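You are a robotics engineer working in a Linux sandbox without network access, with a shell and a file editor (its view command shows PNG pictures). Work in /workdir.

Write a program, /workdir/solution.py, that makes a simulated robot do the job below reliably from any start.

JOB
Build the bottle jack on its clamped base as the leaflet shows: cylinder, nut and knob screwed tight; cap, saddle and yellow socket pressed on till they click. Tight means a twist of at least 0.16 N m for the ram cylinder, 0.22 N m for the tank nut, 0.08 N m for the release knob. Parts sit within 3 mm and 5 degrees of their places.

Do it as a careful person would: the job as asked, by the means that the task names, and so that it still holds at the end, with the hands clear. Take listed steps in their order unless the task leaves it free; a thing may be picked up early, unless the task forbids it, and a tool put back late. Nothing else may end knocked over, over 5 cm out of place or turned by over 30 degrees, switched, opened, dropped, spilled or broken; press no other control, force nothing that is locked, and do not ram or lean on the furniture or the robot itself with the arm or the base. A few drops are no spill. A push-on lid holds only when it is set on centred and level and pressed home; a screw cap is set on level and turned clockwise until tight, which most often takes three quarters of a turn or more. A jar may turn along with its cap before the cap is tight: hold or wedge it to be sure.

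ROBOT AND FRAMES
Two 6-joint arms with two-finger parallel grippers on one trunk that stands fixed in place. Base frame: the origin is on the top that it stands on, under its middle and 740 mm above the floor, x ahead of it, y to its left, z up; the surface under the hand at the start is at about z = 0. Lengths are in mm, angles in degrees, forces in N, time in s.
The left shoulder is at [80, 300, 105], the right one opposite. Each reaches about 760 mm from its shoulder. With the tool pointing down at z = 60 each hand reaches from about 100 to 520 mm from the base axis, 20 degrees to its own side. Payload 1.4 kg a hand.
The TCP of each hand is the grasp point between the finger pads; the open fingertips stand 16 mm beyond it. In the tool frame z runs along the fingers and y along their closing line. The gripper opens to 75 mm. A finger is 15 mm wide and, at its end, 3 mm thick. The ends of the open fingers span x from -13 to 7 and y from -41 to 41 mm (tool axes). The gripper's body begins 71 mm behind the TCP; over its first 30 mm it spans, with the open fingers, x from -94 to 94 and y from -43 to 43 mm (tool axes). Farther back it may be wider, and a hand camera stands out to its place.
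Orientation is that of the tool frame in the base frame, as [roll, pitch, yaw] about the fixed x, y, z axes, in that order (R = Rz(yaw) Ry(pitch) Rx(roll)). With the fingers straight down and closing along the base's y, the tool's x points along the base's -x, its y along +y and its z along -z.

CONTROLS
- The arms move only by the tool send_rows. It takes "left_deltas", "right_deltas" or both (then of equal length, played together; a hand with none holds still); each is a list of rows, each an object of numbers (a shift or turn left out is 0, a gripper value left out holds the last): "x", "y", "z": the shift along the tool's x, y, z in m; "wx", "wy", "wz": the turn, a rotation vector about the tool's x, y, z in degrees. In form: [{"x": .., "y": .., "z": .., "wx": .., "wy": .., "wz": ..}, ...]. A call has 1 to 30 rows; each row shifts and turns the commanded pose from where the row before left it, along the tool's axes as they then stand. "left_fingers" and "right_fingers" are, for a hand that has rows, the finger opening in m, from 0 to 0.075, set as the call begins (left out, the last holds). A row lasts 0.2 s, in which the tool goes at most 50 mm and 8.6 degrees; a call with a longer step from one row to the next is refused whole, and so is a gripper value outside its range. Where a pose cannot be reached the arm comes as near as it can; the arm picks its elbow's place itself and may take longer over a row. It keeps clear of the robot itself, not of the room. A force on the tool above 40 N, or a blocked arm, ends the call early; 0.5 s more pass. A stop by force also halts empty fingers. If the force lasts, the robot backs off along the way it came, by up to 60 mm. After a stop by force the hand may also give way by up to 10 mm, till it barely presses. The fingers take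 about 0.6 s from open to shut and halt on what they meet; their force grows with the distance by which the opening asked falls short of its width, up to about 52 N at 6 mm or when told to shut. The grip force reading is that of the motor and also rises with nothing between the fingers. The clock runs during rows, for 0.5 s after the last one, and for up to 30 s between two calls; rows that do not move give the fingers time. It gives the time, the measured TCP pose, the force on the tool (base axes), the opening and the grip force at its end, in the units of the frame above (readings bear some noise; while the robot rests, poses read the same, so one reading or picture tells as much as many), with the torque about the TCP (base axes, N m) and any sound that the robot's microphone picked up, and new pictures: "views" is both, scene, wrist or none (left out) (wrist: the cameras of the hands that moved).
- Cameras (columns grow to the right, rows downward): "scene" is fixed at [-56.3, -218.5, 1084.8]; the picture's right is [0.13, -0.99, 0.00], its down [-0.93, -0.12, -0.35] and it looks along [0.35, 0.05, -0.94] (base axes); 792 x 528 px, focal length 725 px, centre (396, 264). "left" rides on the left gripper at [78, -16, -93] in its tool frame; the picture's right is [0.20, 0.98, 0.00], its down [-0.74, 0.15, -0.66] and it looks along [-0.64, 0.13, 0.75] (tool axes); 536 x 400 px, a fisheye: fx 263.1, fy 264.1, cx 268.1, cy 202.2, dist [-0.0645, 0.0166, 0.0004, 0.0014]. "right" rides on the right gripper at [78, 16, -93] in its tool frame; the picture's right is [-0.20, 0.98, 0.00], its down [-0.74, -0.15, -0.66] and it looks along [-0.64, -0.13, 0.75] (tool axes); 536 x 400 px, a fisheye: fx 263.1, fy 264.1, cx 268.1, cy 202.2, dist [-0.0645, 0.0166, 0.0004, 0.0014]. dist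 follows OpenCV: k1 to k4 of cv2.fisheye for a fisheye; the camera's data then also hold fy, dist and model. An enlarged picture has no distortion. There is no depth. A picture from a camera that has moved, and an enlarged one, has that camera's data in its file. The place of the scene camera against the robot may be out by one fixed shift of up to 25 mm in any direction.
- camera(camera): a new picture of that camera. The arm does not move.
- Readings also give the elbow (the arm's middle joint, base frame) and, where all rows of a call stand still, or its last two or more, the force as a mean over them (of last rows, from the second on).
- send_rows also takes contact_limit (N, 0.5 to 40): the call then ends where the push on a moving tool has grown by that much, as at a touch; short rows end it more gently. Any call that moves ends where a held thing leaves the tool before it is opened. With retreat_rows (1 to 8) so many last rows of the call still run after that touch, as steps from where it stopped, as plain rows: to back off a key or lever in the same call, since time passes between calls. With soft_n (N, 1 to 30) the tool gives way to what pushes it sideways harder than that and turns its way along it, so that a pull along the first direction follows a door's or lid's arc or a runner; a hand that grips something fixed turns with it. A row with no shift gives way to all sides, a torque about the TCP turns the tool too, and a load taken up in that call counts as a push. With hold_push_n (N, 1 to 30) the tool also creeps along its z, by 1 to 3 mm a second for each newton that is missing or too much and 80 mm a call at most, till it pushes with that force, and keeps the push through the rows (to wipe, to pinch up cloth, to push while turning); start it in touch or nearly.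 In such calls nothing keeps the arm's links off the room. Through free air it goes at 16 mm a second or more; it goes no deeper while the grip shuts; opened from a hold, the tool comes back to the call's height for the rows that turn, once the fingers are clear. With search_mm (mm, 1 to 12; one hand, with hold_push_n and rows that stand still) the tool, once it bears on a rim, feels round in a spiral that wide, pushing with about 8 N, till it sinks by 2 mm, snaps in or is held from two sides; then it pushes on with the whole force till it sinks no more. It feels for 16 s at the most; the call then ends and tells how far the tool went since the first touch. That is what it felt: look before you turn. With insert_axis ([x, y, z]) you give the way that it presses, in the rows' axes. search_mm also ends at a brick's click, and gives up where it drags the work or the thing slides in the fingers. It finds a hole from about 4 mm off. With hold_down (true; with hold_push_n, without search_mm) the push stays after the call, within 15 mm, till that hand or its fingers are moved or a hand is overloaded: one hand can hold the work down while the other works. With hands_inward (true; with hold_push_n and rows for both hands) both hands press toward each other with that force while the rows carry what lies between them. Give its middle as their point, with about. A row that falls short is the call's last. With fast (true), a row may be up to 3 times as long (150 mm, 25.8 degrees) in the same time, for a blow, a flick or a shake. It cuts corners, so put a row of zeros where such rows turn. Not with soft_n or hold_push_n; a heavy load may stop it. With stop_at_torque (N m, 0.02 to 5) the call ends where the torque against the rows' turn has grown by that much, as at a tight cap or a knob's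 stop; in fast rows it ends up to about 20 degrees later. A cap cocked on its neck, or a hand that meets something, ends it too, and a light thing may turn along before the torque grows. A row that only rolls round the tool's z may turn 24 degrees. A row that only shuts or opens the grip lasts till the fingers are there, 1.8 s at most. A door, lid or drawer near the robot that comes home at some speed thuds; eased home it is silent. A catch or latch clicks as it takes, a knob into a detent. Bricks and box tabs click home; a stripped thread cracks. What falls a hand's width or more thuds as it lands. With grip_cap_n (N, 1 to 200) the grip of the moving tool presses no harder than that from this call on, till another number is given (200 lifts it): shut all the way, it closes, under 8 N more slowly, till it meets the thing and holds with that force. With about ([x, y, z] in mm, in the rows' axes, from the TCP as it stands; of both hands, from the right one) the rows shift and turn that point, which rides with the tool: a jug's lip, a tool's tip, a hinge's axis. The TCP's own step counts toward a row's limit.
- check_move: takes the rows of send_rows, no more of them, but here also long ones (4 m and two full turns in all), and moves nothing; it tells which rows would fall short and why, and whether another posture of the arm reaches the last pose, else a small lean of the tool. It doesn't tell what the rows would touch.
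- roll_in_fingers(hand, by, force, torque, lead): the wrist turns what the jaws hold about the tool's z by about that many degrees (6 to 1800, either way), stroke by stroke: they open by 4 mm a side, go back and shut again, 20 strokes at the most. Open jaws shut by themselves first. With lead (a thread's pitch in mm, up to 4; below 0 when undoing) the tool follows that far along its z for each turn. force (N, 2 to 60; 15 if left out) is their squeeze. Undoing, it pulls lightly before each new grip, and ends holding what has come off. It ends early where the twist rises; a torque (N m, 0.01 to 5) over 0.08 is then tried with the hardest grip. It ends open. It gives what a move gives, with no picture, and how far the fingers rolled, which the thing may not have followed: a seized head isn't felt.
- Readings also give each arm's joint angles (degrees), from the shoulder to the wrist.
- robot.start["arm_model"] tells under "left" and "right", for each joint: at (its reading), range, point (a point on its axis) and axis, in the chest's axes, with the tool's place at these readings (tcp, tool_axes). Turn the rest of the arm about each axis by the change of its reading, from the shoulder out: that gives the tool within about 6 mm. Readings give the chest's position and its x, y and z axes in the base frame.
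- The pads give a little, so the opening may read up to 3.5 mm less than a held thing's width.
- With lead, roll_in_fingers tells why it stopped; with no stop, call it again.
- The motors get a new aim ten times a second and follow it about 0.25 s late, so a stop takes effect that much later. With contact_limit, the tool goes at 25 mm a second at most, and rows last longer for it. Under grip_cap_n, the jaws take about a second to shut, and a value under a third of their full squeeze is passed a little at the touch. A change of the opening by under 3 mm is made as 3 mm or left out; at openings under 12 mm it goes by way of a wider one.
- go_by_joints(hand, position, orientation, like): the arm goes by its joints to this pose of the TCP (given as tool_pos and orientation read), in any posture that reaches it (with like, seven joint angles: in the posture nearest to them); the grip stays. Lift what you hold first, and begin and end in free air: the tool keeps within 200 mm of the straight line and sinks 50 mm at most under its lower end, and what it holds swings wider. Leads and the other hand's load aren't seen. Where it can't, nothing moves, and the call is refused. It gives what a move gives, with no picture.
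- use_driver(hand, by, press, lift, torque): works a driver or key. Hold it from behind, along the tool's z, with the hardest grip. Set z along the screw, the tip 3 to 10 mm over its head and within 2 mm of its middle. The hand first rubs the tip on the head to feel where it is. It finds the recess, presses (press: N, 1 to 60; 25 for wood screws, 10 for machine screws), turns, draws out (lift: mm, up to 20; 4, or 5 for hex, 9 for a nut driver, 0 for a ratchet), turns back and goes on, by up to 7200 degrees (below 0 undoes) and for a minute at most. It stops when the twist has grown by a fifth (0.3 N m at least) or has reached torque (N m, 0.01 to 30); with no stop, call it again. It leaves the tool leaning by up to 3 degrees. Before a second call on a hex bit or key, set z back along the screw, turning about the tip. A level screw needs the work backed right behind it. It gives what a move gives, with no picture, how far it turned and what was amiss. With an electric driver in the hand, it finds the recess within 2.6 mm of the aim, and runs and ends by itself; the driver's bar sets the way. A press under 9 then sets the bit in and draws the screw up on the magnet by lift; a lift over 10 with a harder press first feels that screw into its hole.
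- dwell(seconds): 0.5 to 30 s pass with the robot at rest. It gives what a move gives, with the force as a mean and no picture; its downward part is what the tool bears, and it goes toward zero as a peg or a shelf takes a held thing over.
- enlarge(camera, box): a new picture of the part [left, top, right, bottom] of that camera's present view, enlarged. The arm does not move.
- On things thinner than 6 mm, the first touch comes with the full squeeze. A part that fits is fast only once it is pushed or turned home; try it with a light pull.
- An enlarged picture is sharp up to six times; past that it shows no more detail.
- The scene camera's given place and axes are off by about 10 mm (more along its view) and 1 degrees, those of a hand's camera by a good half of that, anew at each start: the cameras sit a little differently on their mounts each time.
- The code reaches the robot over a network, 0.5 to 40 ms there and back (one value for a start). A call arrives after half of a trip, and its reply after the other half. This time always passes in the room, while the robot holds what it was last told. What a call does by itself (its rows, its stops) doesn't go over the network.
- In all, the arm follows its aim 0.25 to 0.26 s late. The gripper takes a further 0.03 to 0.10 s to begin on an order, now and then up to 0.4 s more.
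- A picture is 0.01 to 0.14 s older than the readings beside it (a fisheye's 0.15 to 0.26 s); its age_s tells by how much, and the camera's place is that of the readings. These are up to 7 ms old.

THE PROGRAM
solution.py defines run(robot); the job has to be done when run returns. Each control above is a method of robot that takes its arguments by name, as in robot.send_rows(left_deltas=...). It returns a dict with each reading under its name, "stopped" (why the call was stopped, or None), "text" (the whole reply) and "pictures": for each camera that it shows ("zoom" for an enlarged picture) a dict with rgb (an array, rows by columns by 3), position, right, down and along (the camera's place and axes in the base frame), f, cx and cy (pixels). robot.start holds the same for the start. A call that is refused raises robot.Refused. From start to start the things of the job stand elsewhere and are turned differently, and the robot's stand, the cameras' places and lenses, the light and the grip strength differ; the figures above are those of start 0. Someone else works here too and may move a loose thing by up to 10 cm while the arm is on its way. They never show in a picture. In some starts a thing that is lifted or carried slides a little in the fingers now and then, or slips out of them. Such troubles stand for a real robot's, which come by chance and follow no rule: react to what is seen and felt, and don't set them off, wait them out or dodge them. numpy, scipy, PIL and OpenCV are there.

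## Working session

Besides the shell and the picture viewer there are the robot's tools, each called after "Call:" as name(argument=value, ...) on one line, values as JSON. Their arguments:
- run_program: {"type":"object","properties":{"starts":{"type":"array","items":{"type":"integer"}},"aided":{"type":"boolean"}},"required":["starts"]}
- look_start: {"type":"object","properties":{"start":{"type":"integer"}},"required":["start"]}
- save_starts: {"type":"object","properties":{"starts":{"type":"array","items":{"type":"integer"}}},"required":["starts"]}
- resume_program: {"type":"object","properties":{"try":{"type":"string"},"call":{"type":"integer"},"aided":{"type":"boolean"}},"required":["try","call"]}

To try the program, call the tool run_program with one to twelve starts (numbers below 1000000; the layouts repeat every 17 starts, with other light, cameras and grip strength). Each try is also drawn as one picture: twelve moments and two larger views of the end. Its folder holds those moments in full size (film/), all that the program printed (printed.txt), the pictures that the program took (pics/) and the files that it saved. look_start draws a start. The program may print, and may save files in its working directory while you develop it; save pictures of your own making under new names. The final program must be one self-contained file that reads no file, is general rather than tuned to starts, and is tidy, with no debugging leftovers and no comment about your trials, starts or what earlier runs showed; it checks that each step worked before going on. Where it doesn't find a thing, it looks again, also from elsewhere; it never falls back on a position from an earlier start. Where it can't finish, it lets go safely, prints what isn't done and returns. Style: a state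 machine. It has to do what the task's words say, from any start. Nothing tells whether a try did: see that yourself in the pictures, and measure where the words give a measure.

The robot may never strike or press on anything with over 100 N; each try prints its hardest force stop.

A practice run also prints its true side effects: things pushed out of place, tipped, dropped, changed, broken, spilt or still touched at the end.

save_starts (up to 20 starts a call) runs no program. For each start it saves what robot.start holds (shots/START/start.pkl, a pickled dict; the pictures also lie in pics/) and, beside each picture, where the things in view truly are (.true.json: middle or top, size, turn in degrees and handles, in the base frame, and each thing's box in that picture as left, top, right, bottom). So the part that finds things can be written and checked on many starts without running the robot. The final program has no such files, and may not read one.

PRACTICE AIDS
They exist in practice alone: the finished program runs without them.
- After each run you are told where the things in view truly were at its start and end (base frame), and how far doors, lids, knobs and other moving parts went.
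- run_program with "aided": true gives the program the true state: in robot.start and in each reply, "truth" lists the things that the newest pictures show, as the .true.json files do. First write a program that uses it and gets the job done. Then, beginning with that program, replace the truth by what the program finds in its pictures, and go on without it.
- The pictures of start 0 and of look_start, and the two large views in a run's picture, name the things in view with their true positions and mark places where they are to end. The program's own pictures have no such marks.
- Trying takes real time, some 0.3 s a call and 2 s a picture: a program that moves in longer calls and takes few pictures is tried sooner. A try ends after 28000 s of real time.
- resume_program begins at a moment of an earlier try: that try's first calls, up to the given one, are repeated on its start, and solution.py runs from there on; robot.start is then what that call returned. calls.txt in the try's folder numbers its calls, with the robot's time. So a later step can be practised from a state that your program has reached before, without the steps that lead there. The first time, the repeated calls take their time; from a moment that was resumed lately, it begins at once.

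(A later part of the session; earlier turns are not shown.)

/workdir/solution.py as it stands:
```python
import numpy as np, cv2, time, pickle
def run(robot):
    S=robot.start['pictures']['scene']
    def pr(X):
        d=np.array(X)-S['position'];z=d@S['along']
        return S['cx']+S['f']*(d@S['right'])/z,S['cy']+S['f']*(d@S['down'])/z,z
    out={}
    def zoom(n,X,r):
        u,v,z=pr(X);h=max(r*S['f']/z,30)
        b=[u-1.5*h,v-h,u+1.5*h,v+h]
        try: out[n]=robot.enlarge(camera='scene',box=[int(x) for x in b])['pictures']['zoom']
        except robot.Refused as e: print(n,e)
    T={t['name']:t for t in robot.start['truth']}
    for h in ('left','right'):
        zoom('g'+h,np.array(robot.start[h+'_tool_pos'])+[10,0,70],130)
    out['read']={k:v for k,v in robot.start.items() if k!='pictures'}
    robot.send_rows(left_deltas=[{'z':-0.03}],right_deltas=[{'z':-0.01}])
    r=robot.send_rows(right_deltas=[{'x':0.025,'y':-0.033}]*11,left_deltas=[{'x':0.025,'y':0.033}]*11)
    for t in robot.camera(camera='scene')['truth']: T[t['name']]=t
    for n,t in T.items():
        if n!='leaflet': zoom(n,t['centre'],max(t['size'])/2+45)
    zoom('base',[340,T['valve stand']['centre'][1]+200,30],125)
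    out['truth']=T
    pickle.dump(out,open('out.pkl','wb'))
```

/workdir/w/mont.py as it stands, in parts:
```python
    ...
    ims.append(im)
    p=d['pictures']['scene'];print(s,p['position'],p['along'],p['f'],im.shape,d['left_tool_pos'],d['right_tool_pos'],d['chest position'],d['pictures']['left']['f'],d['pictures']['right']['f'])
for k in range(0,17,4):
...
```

```bash
cd /workdir; df -h . | tail -1; python3 -c "
import json
for s in range(17):
    seen=set()
    for c in ('scene','left','right'):
        for t in json.load(open(f'shots/{s}/pics/000_{c}.true.json'))['things']:
            if t['tilt'] and t['name'] not in seen: print(s,t); seen.add(t['name'])
"
python3 - <<'E'
import pickle,cv2,numpy as np
O={s:pickle.load(open(f'runs/006_start{s}/out.pkl','rb')) for s in (4,6,8,16)}
rows=[]
for s in (4,6,8,16):
    r=[]
    for n in ['release knob','overload valve cap','handle socket','tank nut','jack saddle']:
        im=O[s][n]['rgb'][:,:,::-1];h,w=im.shape[:2]
        r.append(cv2.resize(im[h//2-200:h//2+200,w//2-200:w//2+200],(300,300),interpolation=cv2.INTER_AREA))
    rows.append(np.hstack(r))
cv2.imwrite('w/t.png',np.vstack(rows))
g=[O[16]['gright'],O[6]['gleft'],O[4]['base'],O[16]['base']]
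g=[cv2.resize(x['rgb'][:,:,::-1],(792,528)) for x in g]
cv2.imwrite('w/t2.png',np.vstack([np.hstack(g[:2]),np.hstack(g[2:])]))
E
```

```text
/dev/vda        252G  1.6G   80G   2% /
6 {'name': 'overload valve cap', 'centre': [326.0, -237.0, 11.0], 'size': [18.0, 18.0, 15.0], 'yaw': 71.0, 'tilt': 25, 'foot_top_z': [-2.0, 23.0], 'box': [493, 359, 502, 367]}
8 {'name': 'release knob', 'centre': [245.0, 41.0, 9.0], 'size': [24.0, 24.0, 33.0], 'yaw': -109.0, 'tilt': 68, 'foot_top_z': [-13.0, 31.0], 'box': [345, 222, 361, 241]}
```

View /workdir/w/t.png

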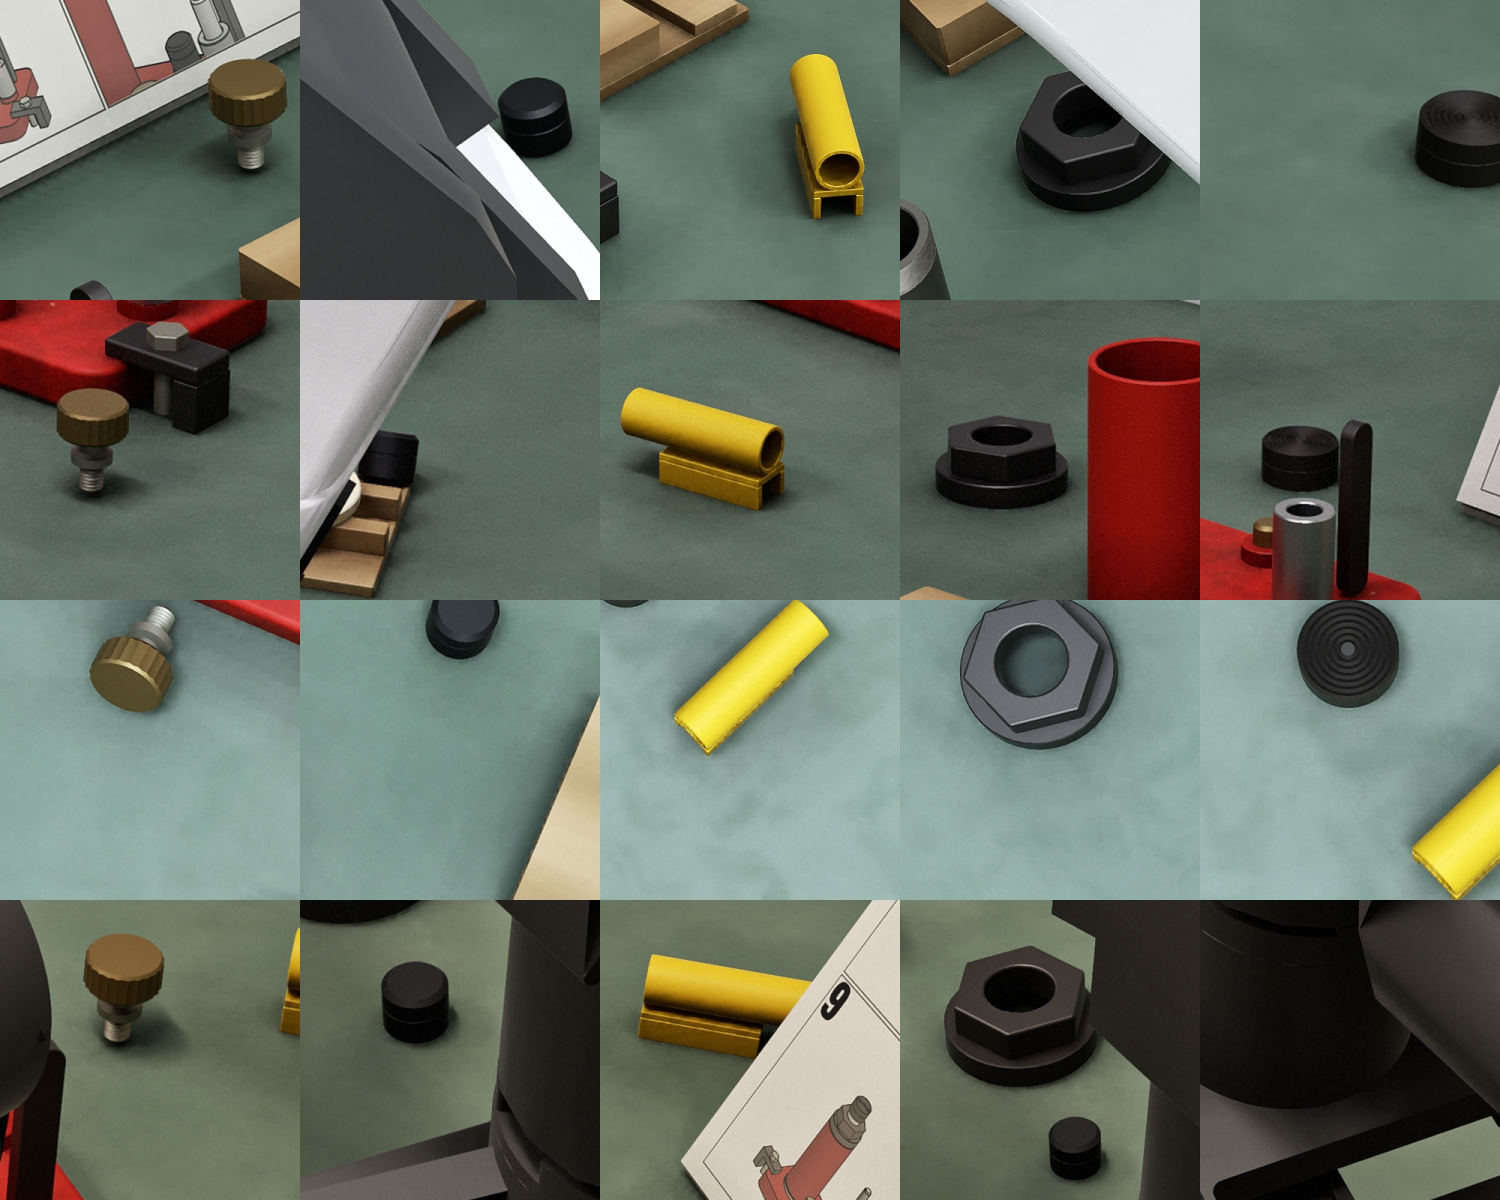

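View /workdir/w/t2.png

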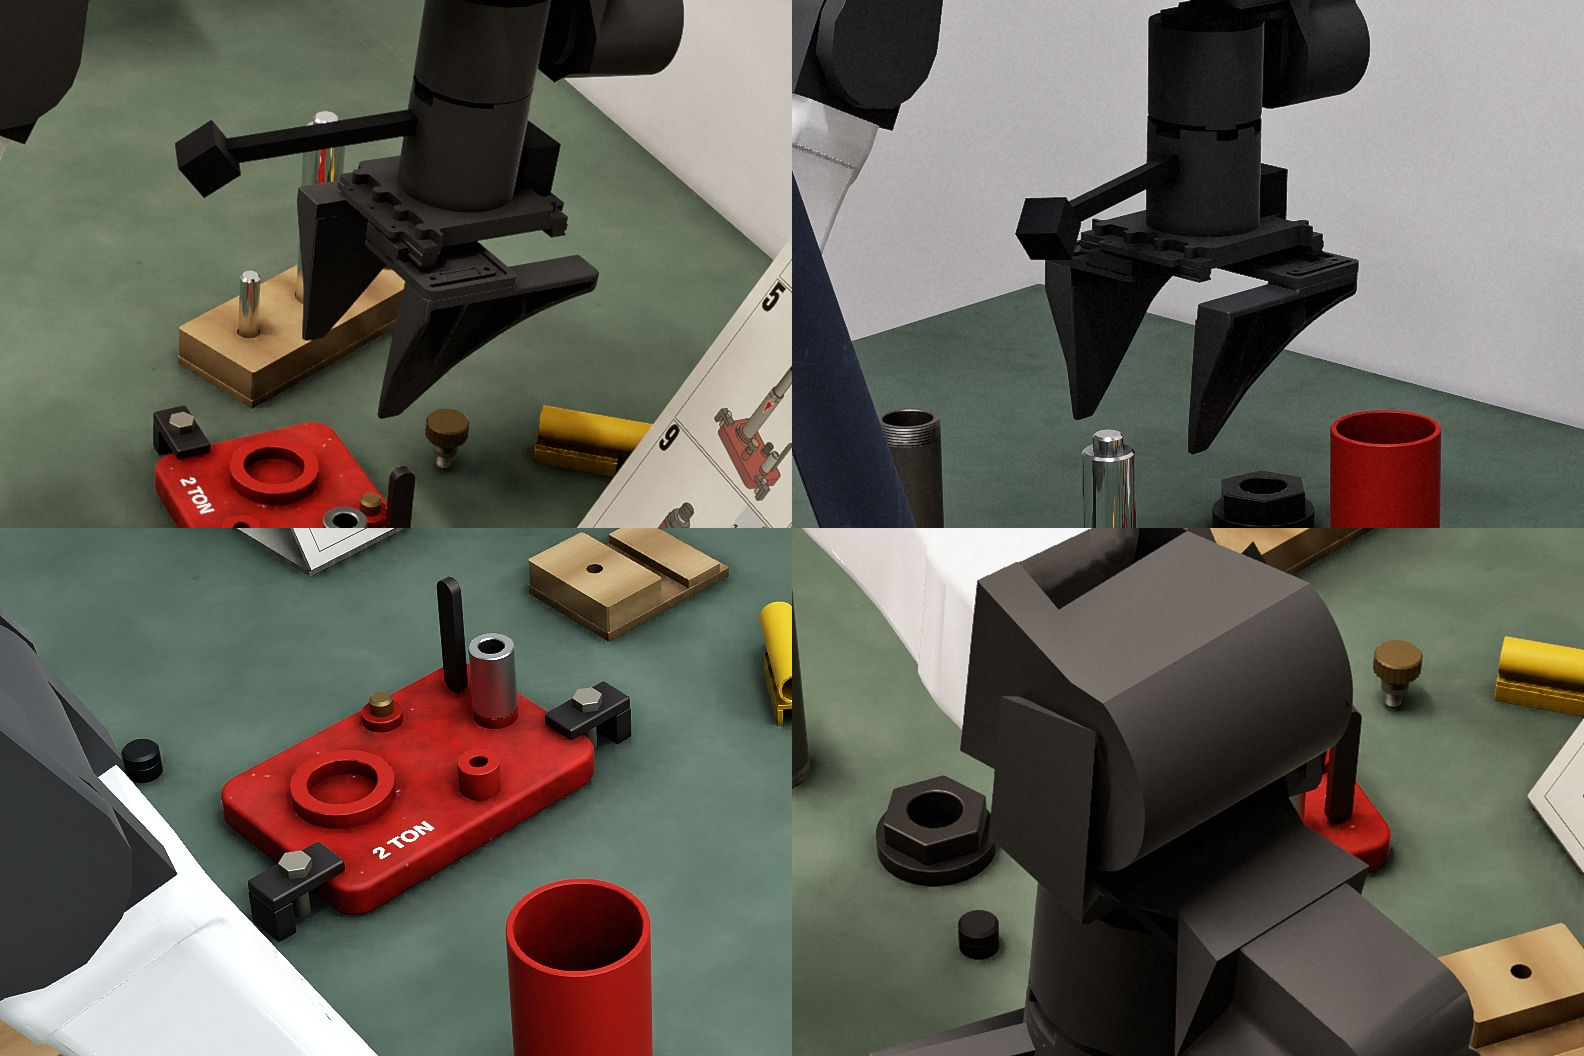

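```bash
cd /workdir
mkdir -p src; cat > src/a_geom.py <<'E'
import math

import cv2
import numpy as np
from scipy.spatial.transform import Rotation

EX, EY, EZ = np.eye(3)
HANDS = ("left", "right")


# ---------------------------------------------------------------------------
# Poses (4 x 4 matrices, mm) and twists (shift in mm, then turn in degrees)
# ---------------------------------------------------------------------------

def unit(v):
    v = np.asarray(v, float)
    return v / np.maximum(np.linalg.norm(v, axis=-1, keepdims=True), 1e-12)


def norm(v):
    return float(np.linalg.norm(v))


def rot(vector_deg):
    return cv2.Rodrigues(np.radians(np.asarray(vector_deg, float)))[0]


def rotvec(R):
    return Rotation.from_matrix(R[:3, :3]).as_rotvec(degrees=True)


def pose(p=(0, 0, 0), R=None):
    T = np.eye(4)
    T[:3, 3] = p
    if R is not None:
        T[:3, :3] = R
    return T


def spin(degrees):
    return pose(R=rot(EZ * degrees))


def inv(T):
    return pose(-T[:3, :3].T @ T[:3, 3], T[:3, :3].T)


def apply(T, X):
    return np.asarray(X, float) @ T[:3, :3].T + T[:3, 3]


def shifted(T, d):
    return pose(T[:3, 3] + d, T[:3, :3])


def twisted(T, twist):
    """T shifted, and turned about its own origin, along the parent's axes."""
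    return pose(T[:3, 3] + twist[:3], rot(twist[3:]) @ T[:3, :3])


def twist_between(A, B):
    return np.r_[B[:3, 3] - A[:3, 3], rotvec(B[:3, :3] @ A[:3, :3].T)]


def angle_between(a, b):
    return math.degrees(math.acos(float(np.clip(unit(a) @ unit(b), -1, 1))))


def swing(a, b):
    """The shortest turn that takes direction a to direction b."""
    axis = np.cross(a, b)
    if norm(axis) < 1e-9:
        axis = np.cross(a, EX if abs(a[0]) < 0.9 else EY)
    return rot(unit(axis) * angle_between(a, b))


def heading(v):
    return math.degrees(math.atan2(v[1], v[0]))


def wrap(degrees):
    return (degrees + 180.0) % 360.0 - 180.0


def skew(v):
    return np.array([[0, -v[2], v[1]], [v[2], 0, -v[0]], [-v[1], v[0], 0.0]])


E
cat > src/b_shape.py <<'E'
# ---------------------------------------------------------------------------
# Solids: a distance field (for sight lines and clearance) and their edges
# ---------------------------------------------------------------------------

def edge_rows(points, tangents, roundness=0.0):
    """Edge samples: point, tangent, and the radius of the surface around it."""
    points = np.atleast_2d(points)
    rows = np.zeros((len(points), 7))
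    rows[:, :3], rows[:, 3:6], rows[:, 6] = points, tangents, roundness
    return np.vstack([rows, rows * [1, 1, 1, 1, 1, 1, -1]]) if roundness else rows


def line_edges(a, b, roundness=0.0, step=2.5):
    a, b = np.asarray(a, float), np.asarray(b, float)
    n = max(1, int(round(norm(b - a) / step)))
    return edge_rows(a + np.outer((np.arange(n) + 0.5) / n, b - a), unit(b - a), roundness)


def circle_edges(r, z, at=(0, 0), start=0.0, sweep=360.0, roundness=0.0):
    n = max(3, int((20 + 1.6 * round(r)) * sweep / 360))
    a = np.radians(start + sweep * (np.arange(n) + 0.5) / n)
    c, s = np.cos(a), np.sin(a)
    return edge_rows(np.c_[at[0] + r * c, at[1] + r * s, np.full(n, z)], np.c_[-s, c, 0 * c], roundness)


class Round:
    """An upright cylinder, cone or tube."""

    def __init__(self, z0, z1, r, top=None, bore=0.0, at=(0, 0), frame=None):
        self.z0, self.z1, self.r0, self.r1 = z0, z1, r, r if top is None else top
        self.bore, self.at, self.frame = bore, at, frame

    def distance(self, X):
        r = np.hypot(X[..., 0] - self.at[0], X[..., 1] - self.at[1])
        z = X[..., 2]
        side = r - self.r0
        if self.r1 != self.r0:
            side = side - (self.r1 - self.r0) * np.clip((z - self.z0) / (self.z1 - self.z0), 0, 1)
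        if self.bore:
            side = np.maximum(side, self.bore - r)
        return extruded(side, z, self.z0, self.z1)

    def edges(self):
        rows = [circle_edges(self.r0, self.z0, self.at), circle_edges(self.r1, self.z1, self.at)]
        if self.bore:
            rows += [circle_edges(self.bore, z, self.at) for z in (self.z0, self.z1)]
        if self.r0 == self.r1:
            step = 2.5 if self.z1 - self.z0 > 30 else 1.2
            rows.append(line_edges((*self.at, self.z0), (*self.at, self.z1), self.r0, step))
        return np.vstack(rows)


class Block:
    """An upright box, with rounded corners and softened rims if asked."""

    def __init__(self, size, z0, z1, at=(0, 0), corner=0.0, rim=0.0, frame=None):
        self.half, self.z0, self.z1 = np.array(size) / 2.0, z0, z1
        self.at, self.corner, self.rim, self.frame = np.array(at, float), corner, rim, frame

    def distance(self, X):
        a = np.abs(X[..., 0] - self.at[0]) - self.half[0] + self.corner
        b = np.abs(X[..., 1] - self.at[1]) - self.half[1] + self.corner
        side = np.hypot(np.maximum(a, 0), np.maximum(b, 0)) + np.minimum(np.maximum(a, b), 0) - self.corner
        return extruded(side + self.rim, X[..., 2], self.z0 + self.rim, self.z1 - self.rim) - self.rim

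    def edges(self):
        rows, inner, r = [], self.half - self.corner, self.corner - self.rim
        low, high = self.z0 + self.rim, self.z1 - self.rim
        signs = np.array([(1, 1), (-1, 1), (-1, -1), (1, -1), (1, 1)])
        for k, out in enumerate(np.array([(0, 1), (-1, 0), (0, -1), (1, 0)])):
            a, b = self.at + signs[k] * inner, self.at + signs[k + 1] * inner
            rows.append(line_edges((*a, low), (*a, high), self.corner))
            for z in (low, high):
                if norm(b - a) > 1:
                    rows.append(line_edges((*(a + r * out), z), (*(b + r * out), z), self.rim, 3.5))
                if r > 0:
                    rows.append(circle_edges(r, z, a, 90 * k, 90, self.rim))
        return np.vstack(rows)


class Prism:
    """An upright prism on a convex outline given anticlockwise."""

    def __init__(self, outline, z0, z1, bore=0.0, frame=None):
        self.outline, self.z0, self.z1 = np.array(outline, float), z0, z1
        self.bore, self.frame = bore, frame
        along = unit(np.roll(self.outline, -1, 0) - self.outline)
        self.normals = np.c_[along[:, 1], -along[:, 0]]
        self.offsets = (self.normals * self.outline).sum(1)

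    def distance(self, X):
        side = (X[..., :2] @ self.normals.T - self.offsets).max(-1)
        if self.bore:
            side = np.maximum(side, self.bore - np.hypot(X[..., 0], X[..., 1]))
        return extruded(side, X[..., 2], self.z0, self.z1)

    def edges(self):
        rows = [circle_edges(self.bore, self.z1)] if self.bore else []
        for a, b in zip(self.outline, np.roll(self.outline, -1, 0)):
            rows += [line_edges((*a, z), (*b, z)) for z in (self.z0, self.z1)]
            rows.append(line_edges((*a, self.z0), (*a, self.z1)))
        return np.vstack(rows)


def extruded(side, z, z0, z1):
    ends = np.maximum(z0 - z, z - z1)
    return np.hypot(np.maximum(side, 0), np.maximum(ends, 0)) + np.minimum(np.maximum(side, ends), 0)


def hexagon(across_flats, at=(0, 0), start=0.0):
    a = np.radians(start + 60 * np.arange(6))
    return np.c_[np.cos(a), np.sin(a)] * across_flats / math.sqrt(3) + at


class Shape:
    """A rigid thing made of solids."""

    SIGHT_STEPS = np.r_[np.arange(0.7, 12, 1.0), np.arange(12, 60, 2.2), np.arange(60, 190, 5.0)]

    def __init__(self, *solids):
        self.solids = solids
        rows = []
        for solid in solids:
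            e = solid.edges()
            if solid.frame is not None:
                e[:, :3], e[:, 3:6] = apply(solid.frame, e[:, :3]), e[:, 3:6] @ solid.frame[:3, :3].T
            rows.append(e)
        self.rows = np.vstack(rows)
        reach = np.abs(self.rows[:, 6:]) * np.sqrt(np.maximum(1 - self.rows[:, 3:6] ** 2, 0))
        self.low, self.high = (self.rows[:, :3] - reach).min(0), (self.rows[:, :3] + reach).max(0)
        self.middle, self.radius = (self.low + self.high) / 2, norm(self.high - self.low) / 2
        self.corners = np.array([[(self.low, self.high)[k >> i & 1][i] for i in range(3)] for k in range(8)])

    def distance(self, X, within=1.0):
        """Signed distance of points in the shape's frame; exact up to `within`."""
        d = np.maximum(self.low - X, X - self.high).max(-1)
        near = d < within
        if near.any():
            Y = X[near]
            d[near] = np.min([s.distance(Y if s.frame is None else apply(inv(s.frame), Y)) for s in self.solids], 0)
        return d

    def hides(self, X, eye, margin=-0.12):
        rays = X[:, None] + unit(eye - X)[:, None] * self.SIGHT_STEPS[:, None]
        return self.distance(rays, max(margin, 0)).min(1) < margin

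    def outline(self, eye):
        """Points and tangents of all edges, as they appear from the eye."""
        X, T, r = self.rows[:, :3], self.rows[:, 3:6], self.rows[:, 6:]
        to_eye = eye - X
        to_eye -= T * (to_eye * T).sum(1, keepdims=True)
        far = np.maximum(np.linalg.norm(to_eye, axis=1, keepdims=True), np.abs(r) + 1e-6)
        s = np.abs(r) / far
        return X + (r * np.sqrt(1 - s * s) * np.cross(T, to_eye) + np.abs(r) * s * to_eye) / far, T

    def visible_edges(self, eye):
        X, T = self.outline(eye)
        seen = ~self.hides(X, eye) & (self.distance(X) > -0.12)
        return X[seen], T[seen]


E
cat > src/c_pic.py <<'E'
# ---------------------------------------------------------------------------
# Pictures, and fitting a shape's edges to them
# ---------------------------------------------------------------------------

class Picture:
    """An undistorted picture; points are given in its camera's frame."""

    def __init__(self, data):
        self.rgb = np.ascontiguousarray(data["rgb"])
        self.f, self.centre = float(data["f"]), np.array([data["cx"], data["cy"]]) - 0.5
        self.size = np.array(self.rgb.shape[1::-1])
        self.told = camera_pose(data)
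        self.tone = cv2.GaussianBlur(np.sqrt(self.rgb.astype(np.float32) + 12) * 20, (0, 0), 0.8)
        self.grain = max(0.25, float(np.median(np.linalg.norm(np.diff(self.tone[::4], axis=1), axis=2))))

    def project(self, X):
        return self.centre + self.f * X[..., :2] / np.maximum(X[..., 2:], 1.0)

    def ray(self, uv):
        xy = (np.asarray(uv, float) - self.centre) / self.f
        return unit(np.concatenate([xy, np.ones_like(xy[..., :1])], -1))

    def contains(self, uv, border=3):
        return ((uv >= border) & (uv <= self.size - 1 - border)).all(-1)

    def edge_normals(self, X, T):
        along = unit(self.project(X + 0.1 * T) - self.project(X))
        return np.c_[-along[:, 1], along[:, 0]]

    def edge_profiles(self, uv, normals, reach):
        """How clearly an edge runs across each normal, from -reach to reach pixels (0 to 1), and its slope."""
        steps = np.arange(-reach - 1, reach + 2)
        along = np.c_[normals[:, 1], -normals[:, 0]]
        lines = []
        for side in (-2.0, 0.0, 2.0):
            at = (uv[:, None] + steps[:, None] * normals[:, None] + side * along[:, None]).astype(np.float32)
            lines.append(cv2.remap(self.tone, at, None, cv2.INTER_LINEAR, borderMode=cv2.BORDER_REPLICATE))
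        mean = sum(lines) / 3
        across = np.linalg.norm(mean[:, 2:] - mean[:, :-2], axis=2) / 2
        lengthwise = np.linalg.norm(lines[2] - lines[0], axis=2)[:, 1:-1] / 4
        return across ** 2 / (across ** 2 + 6 * lengthwise ** 2 + (1.6 * self.grain) ** 2), across

    def nearest_edges(self, uv, normals, spread):
        """Offset along each normal to the likeliest edge, and how clear that edge is."""
        reach = int(2.5 * spread + 2)
        clear, slope = self.edge_profiles(uv, normals, reach)
        steps = np.arange(-reach + 1, reach)
        before, here, after = slope[:, :-2], slope[:, 1:-1], slope[:, 2:]
        worth = clear[:, 1:-1] * here ** 0.5 * np.exp(-0.5 * (steps / (spread + 0.7)) ** 2)
        worth *= (here >= before) & (here > after)
        i, k = np.arange(len(uv)), worth.argmax(1)
        bend = np.minimum(before[i, k] - 2 * here[i, k] + after[i, k], -1e-6)
        offset = steps[k] + np.clip(0.5 * (before[i, k] - after[i, k]) / bend, -0.5, 0.5)
        return offset, np.where(worth[i, k] > 0, clear[i, k + 1], 0.0)


def camera_pose(data):
    U, _, V = np.linalg.svd(np.column_stack([data["right"], data["down"], data["along"]]))
    return pose(data["position"], U @ V)


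E
cat > w/lib.py <<'E'
import glob,pickle,sys,time,os
for _f in sorted(glob.glob('/workdir/src/[a-y]_*.py')): exec(compile(open(_f).read(),_f,'exec'))
np.set_printoptions(precision=2,suppress=True,linewidth=170)
def overlay(pic,items,scale=1,gain=1.0):
    im=(255*(pic.rgb[:,:,::-1]/255.)**(1/gain)).astype(np.uint8)
    im=cv2.resize(im,None,fx=scale,fy=scale,interpolation=cv2.INTER_CUBIC)
    for k,(shape,T) in enumerate(items):
        X,_=shape.visible_edges(inv(T)[:3,3])
        for u in (pic.project(apply(T,X))+0.5)*scale-0.5:
            if np.abs(u).max()<1e4: cv2.circle(im,(int(round(u[0]*16)),int(round(u[1]*16))),12,[(255,255,0),(255,0,255),(0,255,255),(0,255,0)][k%4],-1,cv2.LINE_AA,4)
    return im
def grid(ims,cols,size=None,name='/workdir/w/t.png'):
    if size: ims=[cv2.resize(i,size,interpolation=cv2.INTER_AREA) for i in ims]
    ims=list(ims)
    while len(ims)%cols: ims.append(np.zeros_like(ims[0]))
    cv2.imwrite(name,np.vstack([np.hstack(ims[i:i+cols]) for i in range(0,len(ims),cols)]))
E
cat > w/base0.py <<'E'
from lib import *
import json
from scipy.optimize import least_squares
d=json.load(open('/workdir/runs/004_start0/pics/007_zoom.json'));d['rgb']=cv2.imread('/workdir/runs/004_start0/z_base.png')[:,:,::-1]
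P=[Picture(d),Picture(pickle.load(open('/workdir/runs/006_start4/out.pkl','rb'))['base'])]
U=[np.array([(279,260),(420,397),(465,168),(577,258),(79,339),(677,411),(468,181),(589,121)]),np.array([(342,254),(479,234),(380,171),(491,118),(295,333),(587,169),(382,184),(448,51)])]
for p,u in zip(P,U):
    for z,uv in zip([24,30,32,60,30,30,22,85],u):
        r=p.told[:3,:3]@p.ray(uv);print(p.told[:3,3]+r*(z-p.told[2,3])/r[2])
def res(x):
    X=x[:24].reshape(8,3);out=[]
    for k in range(2):
        T=pose(x[24+4*k:27+4*k],rot(EZ*x[27+4*k]))
        out.append((P[k].project(apply(inv(P[k].told)@T,X))-U[k]).ravel())
    return np.r_[np.concatenate(out),10*(X[4,1]-X[5,1]),10*(X[4,0]+X[5,0]),10*X[0,1],10*(X[0,2]-24),.3*x[26],.3*x[30]]
x=least_squares(res,np.r_[np.array([(-38,0,24),(10,-35,30),(15,35,32),(55,0,60),(-95,-28,30),(95,-28,30),(15,35,22),(55,25,85)]).ravel(),340,0,0,-90,340,100,0,-90])
print(x.x[:24].reshape(8,3),x.x[24:],x.fun)
pickle.dump((P,x.x),open('/workdir/w/base0.pkl','wb'))
E
cd w; python3 base0.py
```

```text
[352.1   31.98  24.  ]
[312.44 -18.79  30.  ]
[385.7  -19.54  32.  ]
[350.2  -61.89  60.  ]
[317.2   84.34  30.  ]
[318.04 -94.32  30.  ]
[385.79 -19.29  22.  ]
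[382.58 -62.19  85.  ]
[371.39 109.63  24.  ]
[329.92  58.03  30.  ]
[401.12  60.66  32.  ]
[365.16  16.74  60.  ]
[335.54 165.08  30.  ]
[330.47 -14.43  30.  ]
[402.88  58.99  22.  ]
[395.81  16.05  85.  ]
[[-36.61  -0.    24.  ]
 [ 14.5  -40.75  31.6 ]
 [ 14.37  35.15  28.01]
 [ 57.22  -1.77  58.39]
 [-89.68 -34.21  27.86]
 [ 89.68 -34.21  27.83]
 [ 14.48  34.42  20.09]
 [ 57.69  30.9   82.48]] [353.17  -4.08  -1.98 -89.73 366.75  75.16   3.06 -91.57] [-0.19 -0.45  0.13  0.28 -0.29 -0.58 -0.08 -0.16  0.2   0.4   0.22  0.47 -0.39 -0.81  0.37  0.77  0.7   0.39 -0.46 -0.21  0.97  0.45  0.28  0.13 -0.62 -0.29 -0.81 -0.35
  1.34  0.63 -1.32 -0.62  0.    0.   -0.    0.01 -0.6   0.92]
```

```bash
cd /workdir; cat > src/d_kin.py <<'E'
# ---------------------------------------------------------------------------
# Arm kinematics. Joint angles are zero with the upper arm upright, the forearm
# ahead and the fingers down; both arms turn about the same axes.
# ---------------------------------------------------------------------------

ARM_FOOT = {"left": np.array([60.0, 300.0, 0.0]), "right": np.array([60.0, -300.0, 0.0])}
JOINT_POINTS = np.array([(0, 0, 64.1), (20, 0, 105), (20, 0, 369), (265, 0, 429), (265, 0, 355), (265, 0, 319.75)])
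JOINT_AXES = np.array([EZ, EY, EY, EY, EX, EZ])
TOOL_AT_ZERO = pose((221, 0, 188.75), np.diag([-1.0, 1.0, -1.0]))
WRIST_IN_TOOL = np.array([-44.0, 0.0, -166.25])
JOINT_LOW = np.array([-148.0, -88.0, -88.0, -178.0, -88.0, -118.0])
JOINT_HIGH = np.array([148.0, 118.0, 85.0, -2.0, 88.0, 118.0])


def chain(hand, q):
    """Joint points, joint axes and the tool pose at these joint angles."""
    T, points, axes = pose(ARM_FOOT[hand]), [], []
    for point, axis, angle in zip(JOINT_POINTS, JOINT_AXES, q):
        points.append(apply(T, point))
        axes.append(T[:3, :3] @ axis)
        R = rot(axis * angle)
        T = T @ pose(point - R @ point, R)
    return np.array(points), np.array(axes), T @ TOOL_AT_ZERO


def forward(hand, q):
    return chain(hand, q)[2]


def joints_for(hand, T):
    """Joint angles for one tool pose or a stack of them; NaN where the arm is too short."""
    R = T[..., :3, :3]
    w = T[..., :3, 3] + R @ WRIST_IN_TOOL - ARM_FOOT[hand]
    yaw = np.arctan2(w[..., 1], w[..., 0])
    c, s = np.cos(yaw)[..., None], np.sin(yaw)[..., None]
    M = R * [-1, 1, -1]
    ahead, aside = c * M[..., 0, :] + s * M[..., 1, :], c * M[..., 1, :] - s * M[..., 0, :]
    pitch = np.arctan2(ahead[..., 2], M[..., 2, 2])
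    r = np.hypot(w[..., 0], w[..., 1]) + 74 * np.sin(pitch) - 20
    z = w[..., 2] + 74 * np.cos(pitch) - 105
    upper, fore, span = 264.0, math.hypot(245, 60), np.hypot(r, z)
    with np.errstate(invalid="ignore"):
        bend = np.arccos((span ** 2 - upper ** 2 - fore ** 2) / (2 * upper * fore))
    shoulder = np.arctan2(r, z) - np.arctan2(fore * np.sin(bend), upper + fore * np.cos(bend))
    elbow = bend - math.atan2(245, 60)
    return np.degrees(np.stack([yaw, shoulder, elbow, pitch - shoulder - elbow,
                                -np.arcsin(np.clip(aside[..., 2], -1, 1)),
                                np.arctan2(aside[..., 0], aside[..., 1])], -1))


def joint_margin(q):
    """Degrees left to the nearest joint limit or to the stretched elbow; below zero if out of reach."""
    margin = np.minimum(np.minimum(q - JOINT_LOW, JOINT_HIGH - q).min(-1), q[..., 2] + 58)
    return np.nan_to_num(margin, nan=-90.0)


def reading_pose(reply, hand):
    R = Rotation.from_euler("xyz", reply[hand + "_orientation"], degrees=True).as_matrix()
    return pose(reply[hand + "_tool_pos"], R)


def rows_along(poses):
    """Rows for send_rows that lead from the first of these poses through the others."""
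    rows = []
    for A, B in zip(poses, poses[1:]):
        step = inv(A) @ B
        values = np.r_[step[:3, 3] / 1000, rotvec(step)]
        rows.append({k: round(float(v), 6) for k, v in zip(("x", "y", "z", "wx", "wy", "wz"), values)})
    return rows


E
cat > w/exp_util.py <<'E'
import pickle,time
LOG=open('log.txt','w')
np.set_printoptions(precision=2,suppress=True,linewidth=170)
def log(*a): print(*a,file=LOG,flush=True)
class Bot:
    def __init__(s,robot):
        s.r=robot;s.last=robot.start
        s.lens={c:robot.start['pictures'][c] for c in HANDS+('scene',)}
        s.mount={h:inv(reading_pose(s.last,h))@camera_pose(s.lens[h]) for h in HANDS}
    def T(s,h): return reading_pose(s.last,h)
    def send(s,h,rows,**k):
        if 'fingers' in k: k[h+'_fingers']=k.pop('fingers')/1000
        for i in range(0,len(rows),30):
            s.last=s.r.send_rows(**{h+'_deltas':rows[i:i+30]},**k)
            if s.last['stopped']: log('STOP',s.last['stopped']);break
        return s.last
    def goq(s,h,q):
        q0=joints_for(h,s.T(h));n=1
        while True:
            P=[forward(h,q0+(q-q0)*i/n) for i in range(n+1)]
            if all(norm(t[:3])<45 and norm(t[3:])<8 for t in (twist_between(a,b) for a,b in zip(P,P[1:]))): break
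            n+=1
        s.send(h,rows_along(P)+[{},{}])
    def zoom(s,h,Xc):
        L=s.lens[h]
        xy=Xc[:,:2]/Xc[:,2:];r=np.linalg.norm(xy,axis=1,keepdims=True);th=np.arctan(r);k=L['dist']
        uv=xy/r*th*(1+k[0]*th**2+k[1]*th**4+k[2]*th**6+k[3]*th**8)*[L['f'],L['fy']]+[L['cx'],L['cy']]
        b=np.clip(np.r_[uv.min(0),uv.max(0)],0,[536,400,536,400])
        d=s.r.enlarge(camera=h,box=[int(x) for x in b])['pictures']['zoom'];d['box']=[int(x) for x in b]
        d['read']={k:v for k,v in s.last.items() if k not in('pictures','truth')};d['hand']=h
        return d
E
cat > w/exp1.py <<'E'
HP=np.array([(0,40,16),(0,-40,16),(95,0,-93),(-94,70,-60),(-94,-70,-60),(10,70,-60),(10,-70,-60),(-130,0,-166)])
def safe(h,q):
    X=apply(forward(h,q),HP)
    return X[:,2].min()>165 and X[:,0].max()<520 and X[:,0].min()>90
def run(robot):
    b=Bot(robot);rng=np.random.default_rng(1)
    T={t['name']:t for t in robot.start['truth']}
    B=np.array([350,T['valve stand']['centre'][1]+200,30])
    up=np.array([0,-10,-20,-5,0,0.]);park={'left':up+[60,0,0,0,0,0],'right':up-[60,0,0,0,0,0]}
    for h in HANDS: b.goq(h,joints_for(h,b.T(h))+[0,-5,-25,0,0,0]);b.goq(h,park[h])
    out=[];fing=[];grip=[]
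    C=B+np.array([(75,0,0),(-75,0,0),(0,105,0),(0,-105,0),(60,80,0),(-60,80,0),(60,-80,0),(-60,-80,0),(30,-60,60)])
    for h in HANDS:
        for w in (75,40,15):
            b.send(h,[{}]*4,fingers=w)
            fing.append(b.zoom(h,apply(inv(b.mount[h]),[(0,w/2+15,25),(0,-w/2-15,25),(0,0,-20)])))
        b.send(h,[{}]*4,fingers=75)
        fing.append(b.zoom(h,apply(inv(b.mount[h]),[(0,0,25),(10,70,-60),(10,-70,-60)])))
        n=0;q0=park[h]
        while n<45:
            q=rng.uniform([-90,-40,-50,-70,-50,-110],[90,50,60,-5,50,110])
            Tt=forward(h,q);c=apply(inv(Tt@b.mount[h]),B)
            if not(170<c[2]<380 and abs(c[0]/c[2])<.45 and -.5<c[1]/c[2]<-.12): continue
            if not safe(h,q) or (n and not all(safe(h,q0+(q-q0)*t) for t in np.linspace(0,1,8))): continue
            b.goq(h,q);q0=q;n+=1
            out.append(b.zoom(h,apply(inv(b.T(h)@b.mount[h]),C)));out[-1]['cmd']=q
            if n%9==0:
                for sg in (1,-1):
                    b.goq(h,q+sg*np.array([2,2,-2,2,3,3]));b.goq(h,q)
                    out.append(b.zoom(h,apply(inv(b.T(h)@b.mount[h]),C)));out[-1]['cmd']=q
        b.goq(h,up);b.goq(h,park[h])
    b.goq('right',np.array([60,-35,10,-30,0,0.]))
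    for r in (0,90,-90,45):
        b.goq('left',np.array([-50,15,-10,-5,0,r+20.]))
        grip.append(b.zoom('right',apply(inv(b.T('right')@b.mount['right'])@b.T('left'),np.vstack([HP[:7]*1.1,[(0,0,40),(0,0,-150)]]))))
        grip.append(b.zoom('right',apply(inv(b.T('right')@b.mount['right'])@b.T('left'),[(0,60,30),(0,-60,30),(30,0,-40),(-40,0,-40)])))
    pickle.dump(dict(base=out,fing=fing,grip=grip,truth=T,mount=b.mount),open('out.pkl','wb'))
E
cat src/[a-y]_*.py w/exp_util.py w/exp1.py > solution.py; cd w; python3 -c "
from lib import *
d=pickle.load(open('../shots/9/start.pkl','rb'))
for h in HANDS:
    T=reading_pose(d,h);q=joints_for(h,T);print(q,d[h+'_joint angles'],twist_between(T,forward(h,q)))
q=np.array([20,10,-20,-40,30,70.]);print(joints_for('left',forward('left',q)))
print(forward('right',[60,-35,10,-30,0,0.]),forward('left',[-50,15,-10,-5,0,20.]))
"
```

```text
[ 57.28  21.91  -9.33 -12.74   0.11 -56.98] [-57.3, 21.9, 0.0, 80.7, 77.3, 90.1, -57.0] [ 0.  0.  0.  0. -0. -0.]
[  0.33  26.19 -16.57  -8.02   0.11  -0.33] [0.3, 26.3, 0.0, 73.3, 82.1, 89.9, 0.3] [-0.  0. -0.  0. -0. -0.]
[ 20.  10. -20. -40.  30.  70.]
[[ -0.29  -0.87   0.41 178.41]
 [ -0.5    0.5    0.71 -94.9 ]
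 [ -0.82   0.    -0.57 305.33]
 [  0.     0.     0.     1.  ]] [[ -0.87   0.5    0.   238.92]
 [  0.5    0.87  -0.    63.36]
 [ -0.    -0.    -1.   158.17]
 [  0.     0.     0.     1.  ]]
```

```bash
cd /workdir; sed -i 's/\[60,-35,10,-30,0,0.\]/[55,-52,30,-45,0,0.]/' w/exp1.py; cat src/[a-y]_*.py w/exp_util.py w/exp1.py > solution.py; cd w;  python3 -c "
from lib import *
print(forward('right',[55,-52,30,-45,0,0.]))"
```

```text
[[  -0.22   -0.82    0.53  186.54]
 [  -0.32    0.57    0.75 -119.29]
 [  -0.92    0.     -0.39  280.57]
 [   0.      0.      0.      1.  ]]
```

Call:
run_program(starts=[0,17,4], aided=true)

```text
start 0: the program ran to its end; ended at 417 s after 278 calls; force stops 0; side effects: none; picture: runs/007_start0/film.png
truly, at the start (base frame, mm): tank seal middle [282.0, -246.0, 14.0], turned -81.0 degrees; jack ram middle [345.0, 170.0, 77.0], turned -59.0 degrees; oil tank middle [410.0, 345.0, 50.0], turned -23.0 degrees; pump plunger middle [295.0, 140.0, 36.0], turned -59.0 degrees; overload valve cap middle [285.0, -39.0, 8.0], turned 4.0 degrees; release knob middle [260.0, -119.0, 17.0], turned 131.0 degrees; ram cylinder middle [442.0, -23.0, 56.0], turned 68.0 degrees; tank nut middle [113.0, 35.0, 12.0], turned -74.0 degrees; jack saddle middle [210.0, -67.0, 8.0], turned 104.0 degrees; handle socket middle [484.0, 89.0, 16.0], turned -169.0 degrees; valve stand middle [430.0, -200.0, 11.0], turned -90.0 degrees; tube rack middle [351.0, 174.0, 13.0], turned -59.0 degrees; seal rest middle [282.0, -246.0, 6.0], turned -81.0 degrees; leaflet middle [599.0, -386.0, 133.0], turned -84.0 degrees
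truly, at the end (base frame, mm): tank seal middle [282.0, -246.0, 14.0], turned -81.0 degrees; jack ram middle [345.0, 170.0, 77.0], turned -59.0 degrees; oil tank middle [410.0, 345.0, 50.0], turned -23.0 degrees; pump plunger middle [295.0, 140.0, 36.0], turned -59.0 degrees; overload valve cap middle [285.0, -39.0, 8.0], turned 4.0 degrees; ram cylinder middle [442.0, -23.0, 56.0], turned 68.0 degrees; tank nut middle [113.0, 35.0, 12.0], turned -74.0 degrees; handle socket middle [484.0, 89.0, 16.0], turned -169.0 degrees; tube rack middle [351.0, 174.0, 13.0], turned -59.0 degrees; seal rest middle [282.0, -246.0, 6.0], turned -81.0 degrees; valve stand middle [430.0, -200.0, 11.0], turned -90.0 degrees

start 17: the program ran to its end; ended at 416 s after 278 calls; force stops 0; side effects: none; picture: runs/007_start17/film.png
truly, at the start (base frame, mm): tank seal middle [282.0, -246.0, 14.0], turned -81.0 degrees; jack ram middle [345.0, 170.0, 77.0], turned -59.0 degrees; oil tank middle [410.0, 345.0, 50.0], turned -23.0 degrees; pump plunger middle [295.0, 140.0, 36.0], turned -59.0 degrees; overload valve cap middle [285.0, -39.0, 8.0], turned 4.0 degrees; release knob middle [260.0, -119.0, 17.0], turned 131.0 degrees; ram cylinder middle [442.0, -23.0, 56.0], turned 68.0 degrees; tank nut middle [113.0, 35.0, 12.0], turned -74.0 degrees; jack saddle middle [210.0, -67.0, 8.0], turned 104.0 degrees; handle socket middle [484.0, 89.0, 16.0], turned -169.0 degrees; valve stand middle [430.0, -200.0, 11.0], turned -90.0 degrees; tube rack middle [351.0, 174.0, 13.0], turned -59.0 degrees; seal rest middle [282.0, -246.0, 6.0], turned -81.0 degrees; leaflet middle [599.0, -386.0, 133.0], turned -84.0 degrees
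truly, at the end (base frame, mm): tank seal middle [282.0, -246.0, 14.0], turned -81.0 degrees; jack ram middle [345.0, 170.0, 77.0], turned -59.0 degrees; oil tank middle [410.0, 345.0, 50.0], turned -23.0 degrees; pump plunger middle [295.0, 140.0, 36.0], turned -59.0 degrees; overload valve cap middle [285.0, -39.0, 8.0], turned 4.0 degrees; release knob middle [260.0, -119.0, 17.0], turned 131.0 degrees; ram cylinder middle [442.0, -23.0, 56.0], turned 68.0 degrees; tank nut middle [113.0, 35.0, 12.0], turned -74.0 degrees; jack saddle middle [210.0, -67.0, 8.0], turned 104.0 degrees; handle socket middle [484.0, 89.0, 16.0], turned -169.0 degrees; tube rack middle [351.0, 174.0, 13.0], turned -59.0 degrees; seal rest middle [282.0, -246.0, 6.0], turned -81.0 degrees; valve stand middle [430.0, -200.0, 11.0], turned -90.0 degrees

start 4: the program ran to its end; ended at 388 s after 277 calls; force stops 0; side effects: none; picture: runs/007_start4/film.png
truly, at the start (base frame, mm): tank seal middle [169.0, -168.0, 14.0], turned -93.0 degrees; jack ram middle [399.0, 313.0, 77.0], turned -91.0 degrees; oil tank middle [161.0, 176.0, 50.0], turned -74.0 degrees; pump plunger middle [341.0, 314.0, 36.0], turned -91.0 degrees; overload valve cap middle [476.0, 182.0, 8.0], turned 10.0 degrees; release knob middle [519.0, -110.0, 17.0], turned 119.0 degrees; ram cylinder middle [169.0, 437.0, 56.0], turned 34.0 degrees; tank nut middle [244.0, 327.0, 12.0], turned 95.0 degrees; jack saddle middle [264.0, -317.0, 8.0], turned 95.0 degrees; handle socket middle [305.0, -93.0, 16.0], turned 53.0 degrees; tube rack middle [406.0, 313.0, 13.0], turned -91.0 degrees; valve stand middle [430.0, -100.0, 11.0], turned -90.0 degrees; leaflet middle [659.0, -187.0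, 133.0], turned -88.0 degrees; seal rest middle [169.0, -168.0, 6.0], turned -93.0 degrees
truly, at the end (base frame, mm): tank seal middle [169.0, -168.0, 14.0], turned -93.0 degrees; jack ram middle [399.0, 313.0, 77.0], turned -91.0 degrees; oil tank middle [161.0, 176.0, 50.0], turned -74.0 degrees; pump plunger middle [341.0, 314.0, 36.0], turned -91.0 degrees; overload valve cap middle [476.0, 182.0, 8.0], turned 10.0 degrees; release knob middle [519.0, -110.0, 17.0], turned 119.0 degrees; ram cylinder middle [169.0, 437.0, 56.0], turned 34.0 degrees; tank nut middle [244.0, 327.0, 12.0], turned 95.0 degrees; jack saddle middle [264.0, -317.0, 8.0], turned 95.0 degrees; handle socket middle [305.0, -93.0, 16.0], turned 53.0 degrees; seal rest middle [169.0, -168.0, 6.0], turned -93.0 degrees; valve stand middle [430.0, -100.0, 11.0], turned -90.0 degrees; tube rack middle [406.0, 313.0, 13.0], turned -91.0 degrees
```

```bash
cd /workdir/w; cat > basem.py <<'E'
from lib import *
D0=dict(L=156,W=108,H=16,cor=13,rim=3,px=4.5,py=-4.5,bR=24,br=16.5,bz=24,bx=-36,by=0,kx=14.5,ky=-40.7,kR=10,kr=4.4,kz=31.6,sx=14.4,sy=35,sR=10,sz=21,sr=5.5,sh=29,sc=1,
 ux=57.5,uy=-1.8,uR=11,ur=6.4,uz=58.4,ub=22,uc=.6,lx=57.5,ly=30,lw=12,lt=6,lz=85,cx=89.7,cy=-34.2,cz=28,chex=13,ctop=24,cL=40,cW=20,ccx=89.7)
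SIDEWAYS=np.array([[0,0,1.],[1,0,0],[0,1,0]])
def make(D):
    g=type('o',(),D)
    a=np.radians(np.linspace(0,180,7));arc=np.c_[np.cos(a),np.sin(a)]*g.lw/2
    S=[Block((g.L,g.W),0,g.H,(g.px,g.py),g.cor,g.rim),Round(g.H,g.bz,g.bR,bore=g.br,at=(g.bx,g.by)),Round(g.H,g.kz,g.kR,bore=g.kr,at=(g.kx,g.ky)),
     Round(g.H,g.sz,g.sR,at=(g.sx,g.sy)),Round(g.sz,g.sh-g.sc,g.sr,at=(g.sx,g.sy)),Round(g.sh-g.sc,g.sh,g.sr,g.sr-g.sc,at=(g.sx,g.sy)),
     Round(g.H,g.ub,g.uR,at=(g.ux,g.uy)),Round(g.ub,g.uz,g.uR,bore=g.ur,at=(g.ux,g.uy)),
     Prism(np.vstack([arc+(0,g.lz-g.lw/2),-arc+(0,g.H+g.lw/2)]),-g.lt/2,g.lt/2,frame=pose((g.lx,g.ly,0),SIDEWAYS))]
    for s in (1,-1): S+=[Prism(hexagon(g.chex,(s*g.cx,g.cy),30),g.ctop,g.cz),Block((g.cL,g.cW),g.H,g.ctop,(s*g.ccx,g.cy),1.01,1)]
    return Shape(*S)
if __name__=='__main__':
    P,x=pickle.load(open('base0.pkl','rb'));B=make(D0)
    ims=[overlay(P[k],[(B,inv(P[k].told)@pose(x[24+4*k:27+4*k],rot(EZ*x[27+4*k])))]) for k in range(2)]
    O=pickle.load(open('../runs/007_start0/out.pkl','rb'))
    r=[]
    for d in O['base'][::20][:6]:
        p=Picture(d);r.append(cv2.resize(overlay(p,[(B,inv(p.told)@pose((350,0,0),rot(EZ*-90)))]),(528,528)))
    cv2.imwrite('t.png',np.vstack([np.hstack(ims),np.hstack(r[:3]),np.hstack(r[3:])]))
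    grid([overlay(Picture(d),[],gain=2) for d in O['grip']],4,(400,400),'t2.png')
E
python3 basem.py
```

```text
(no output)
```

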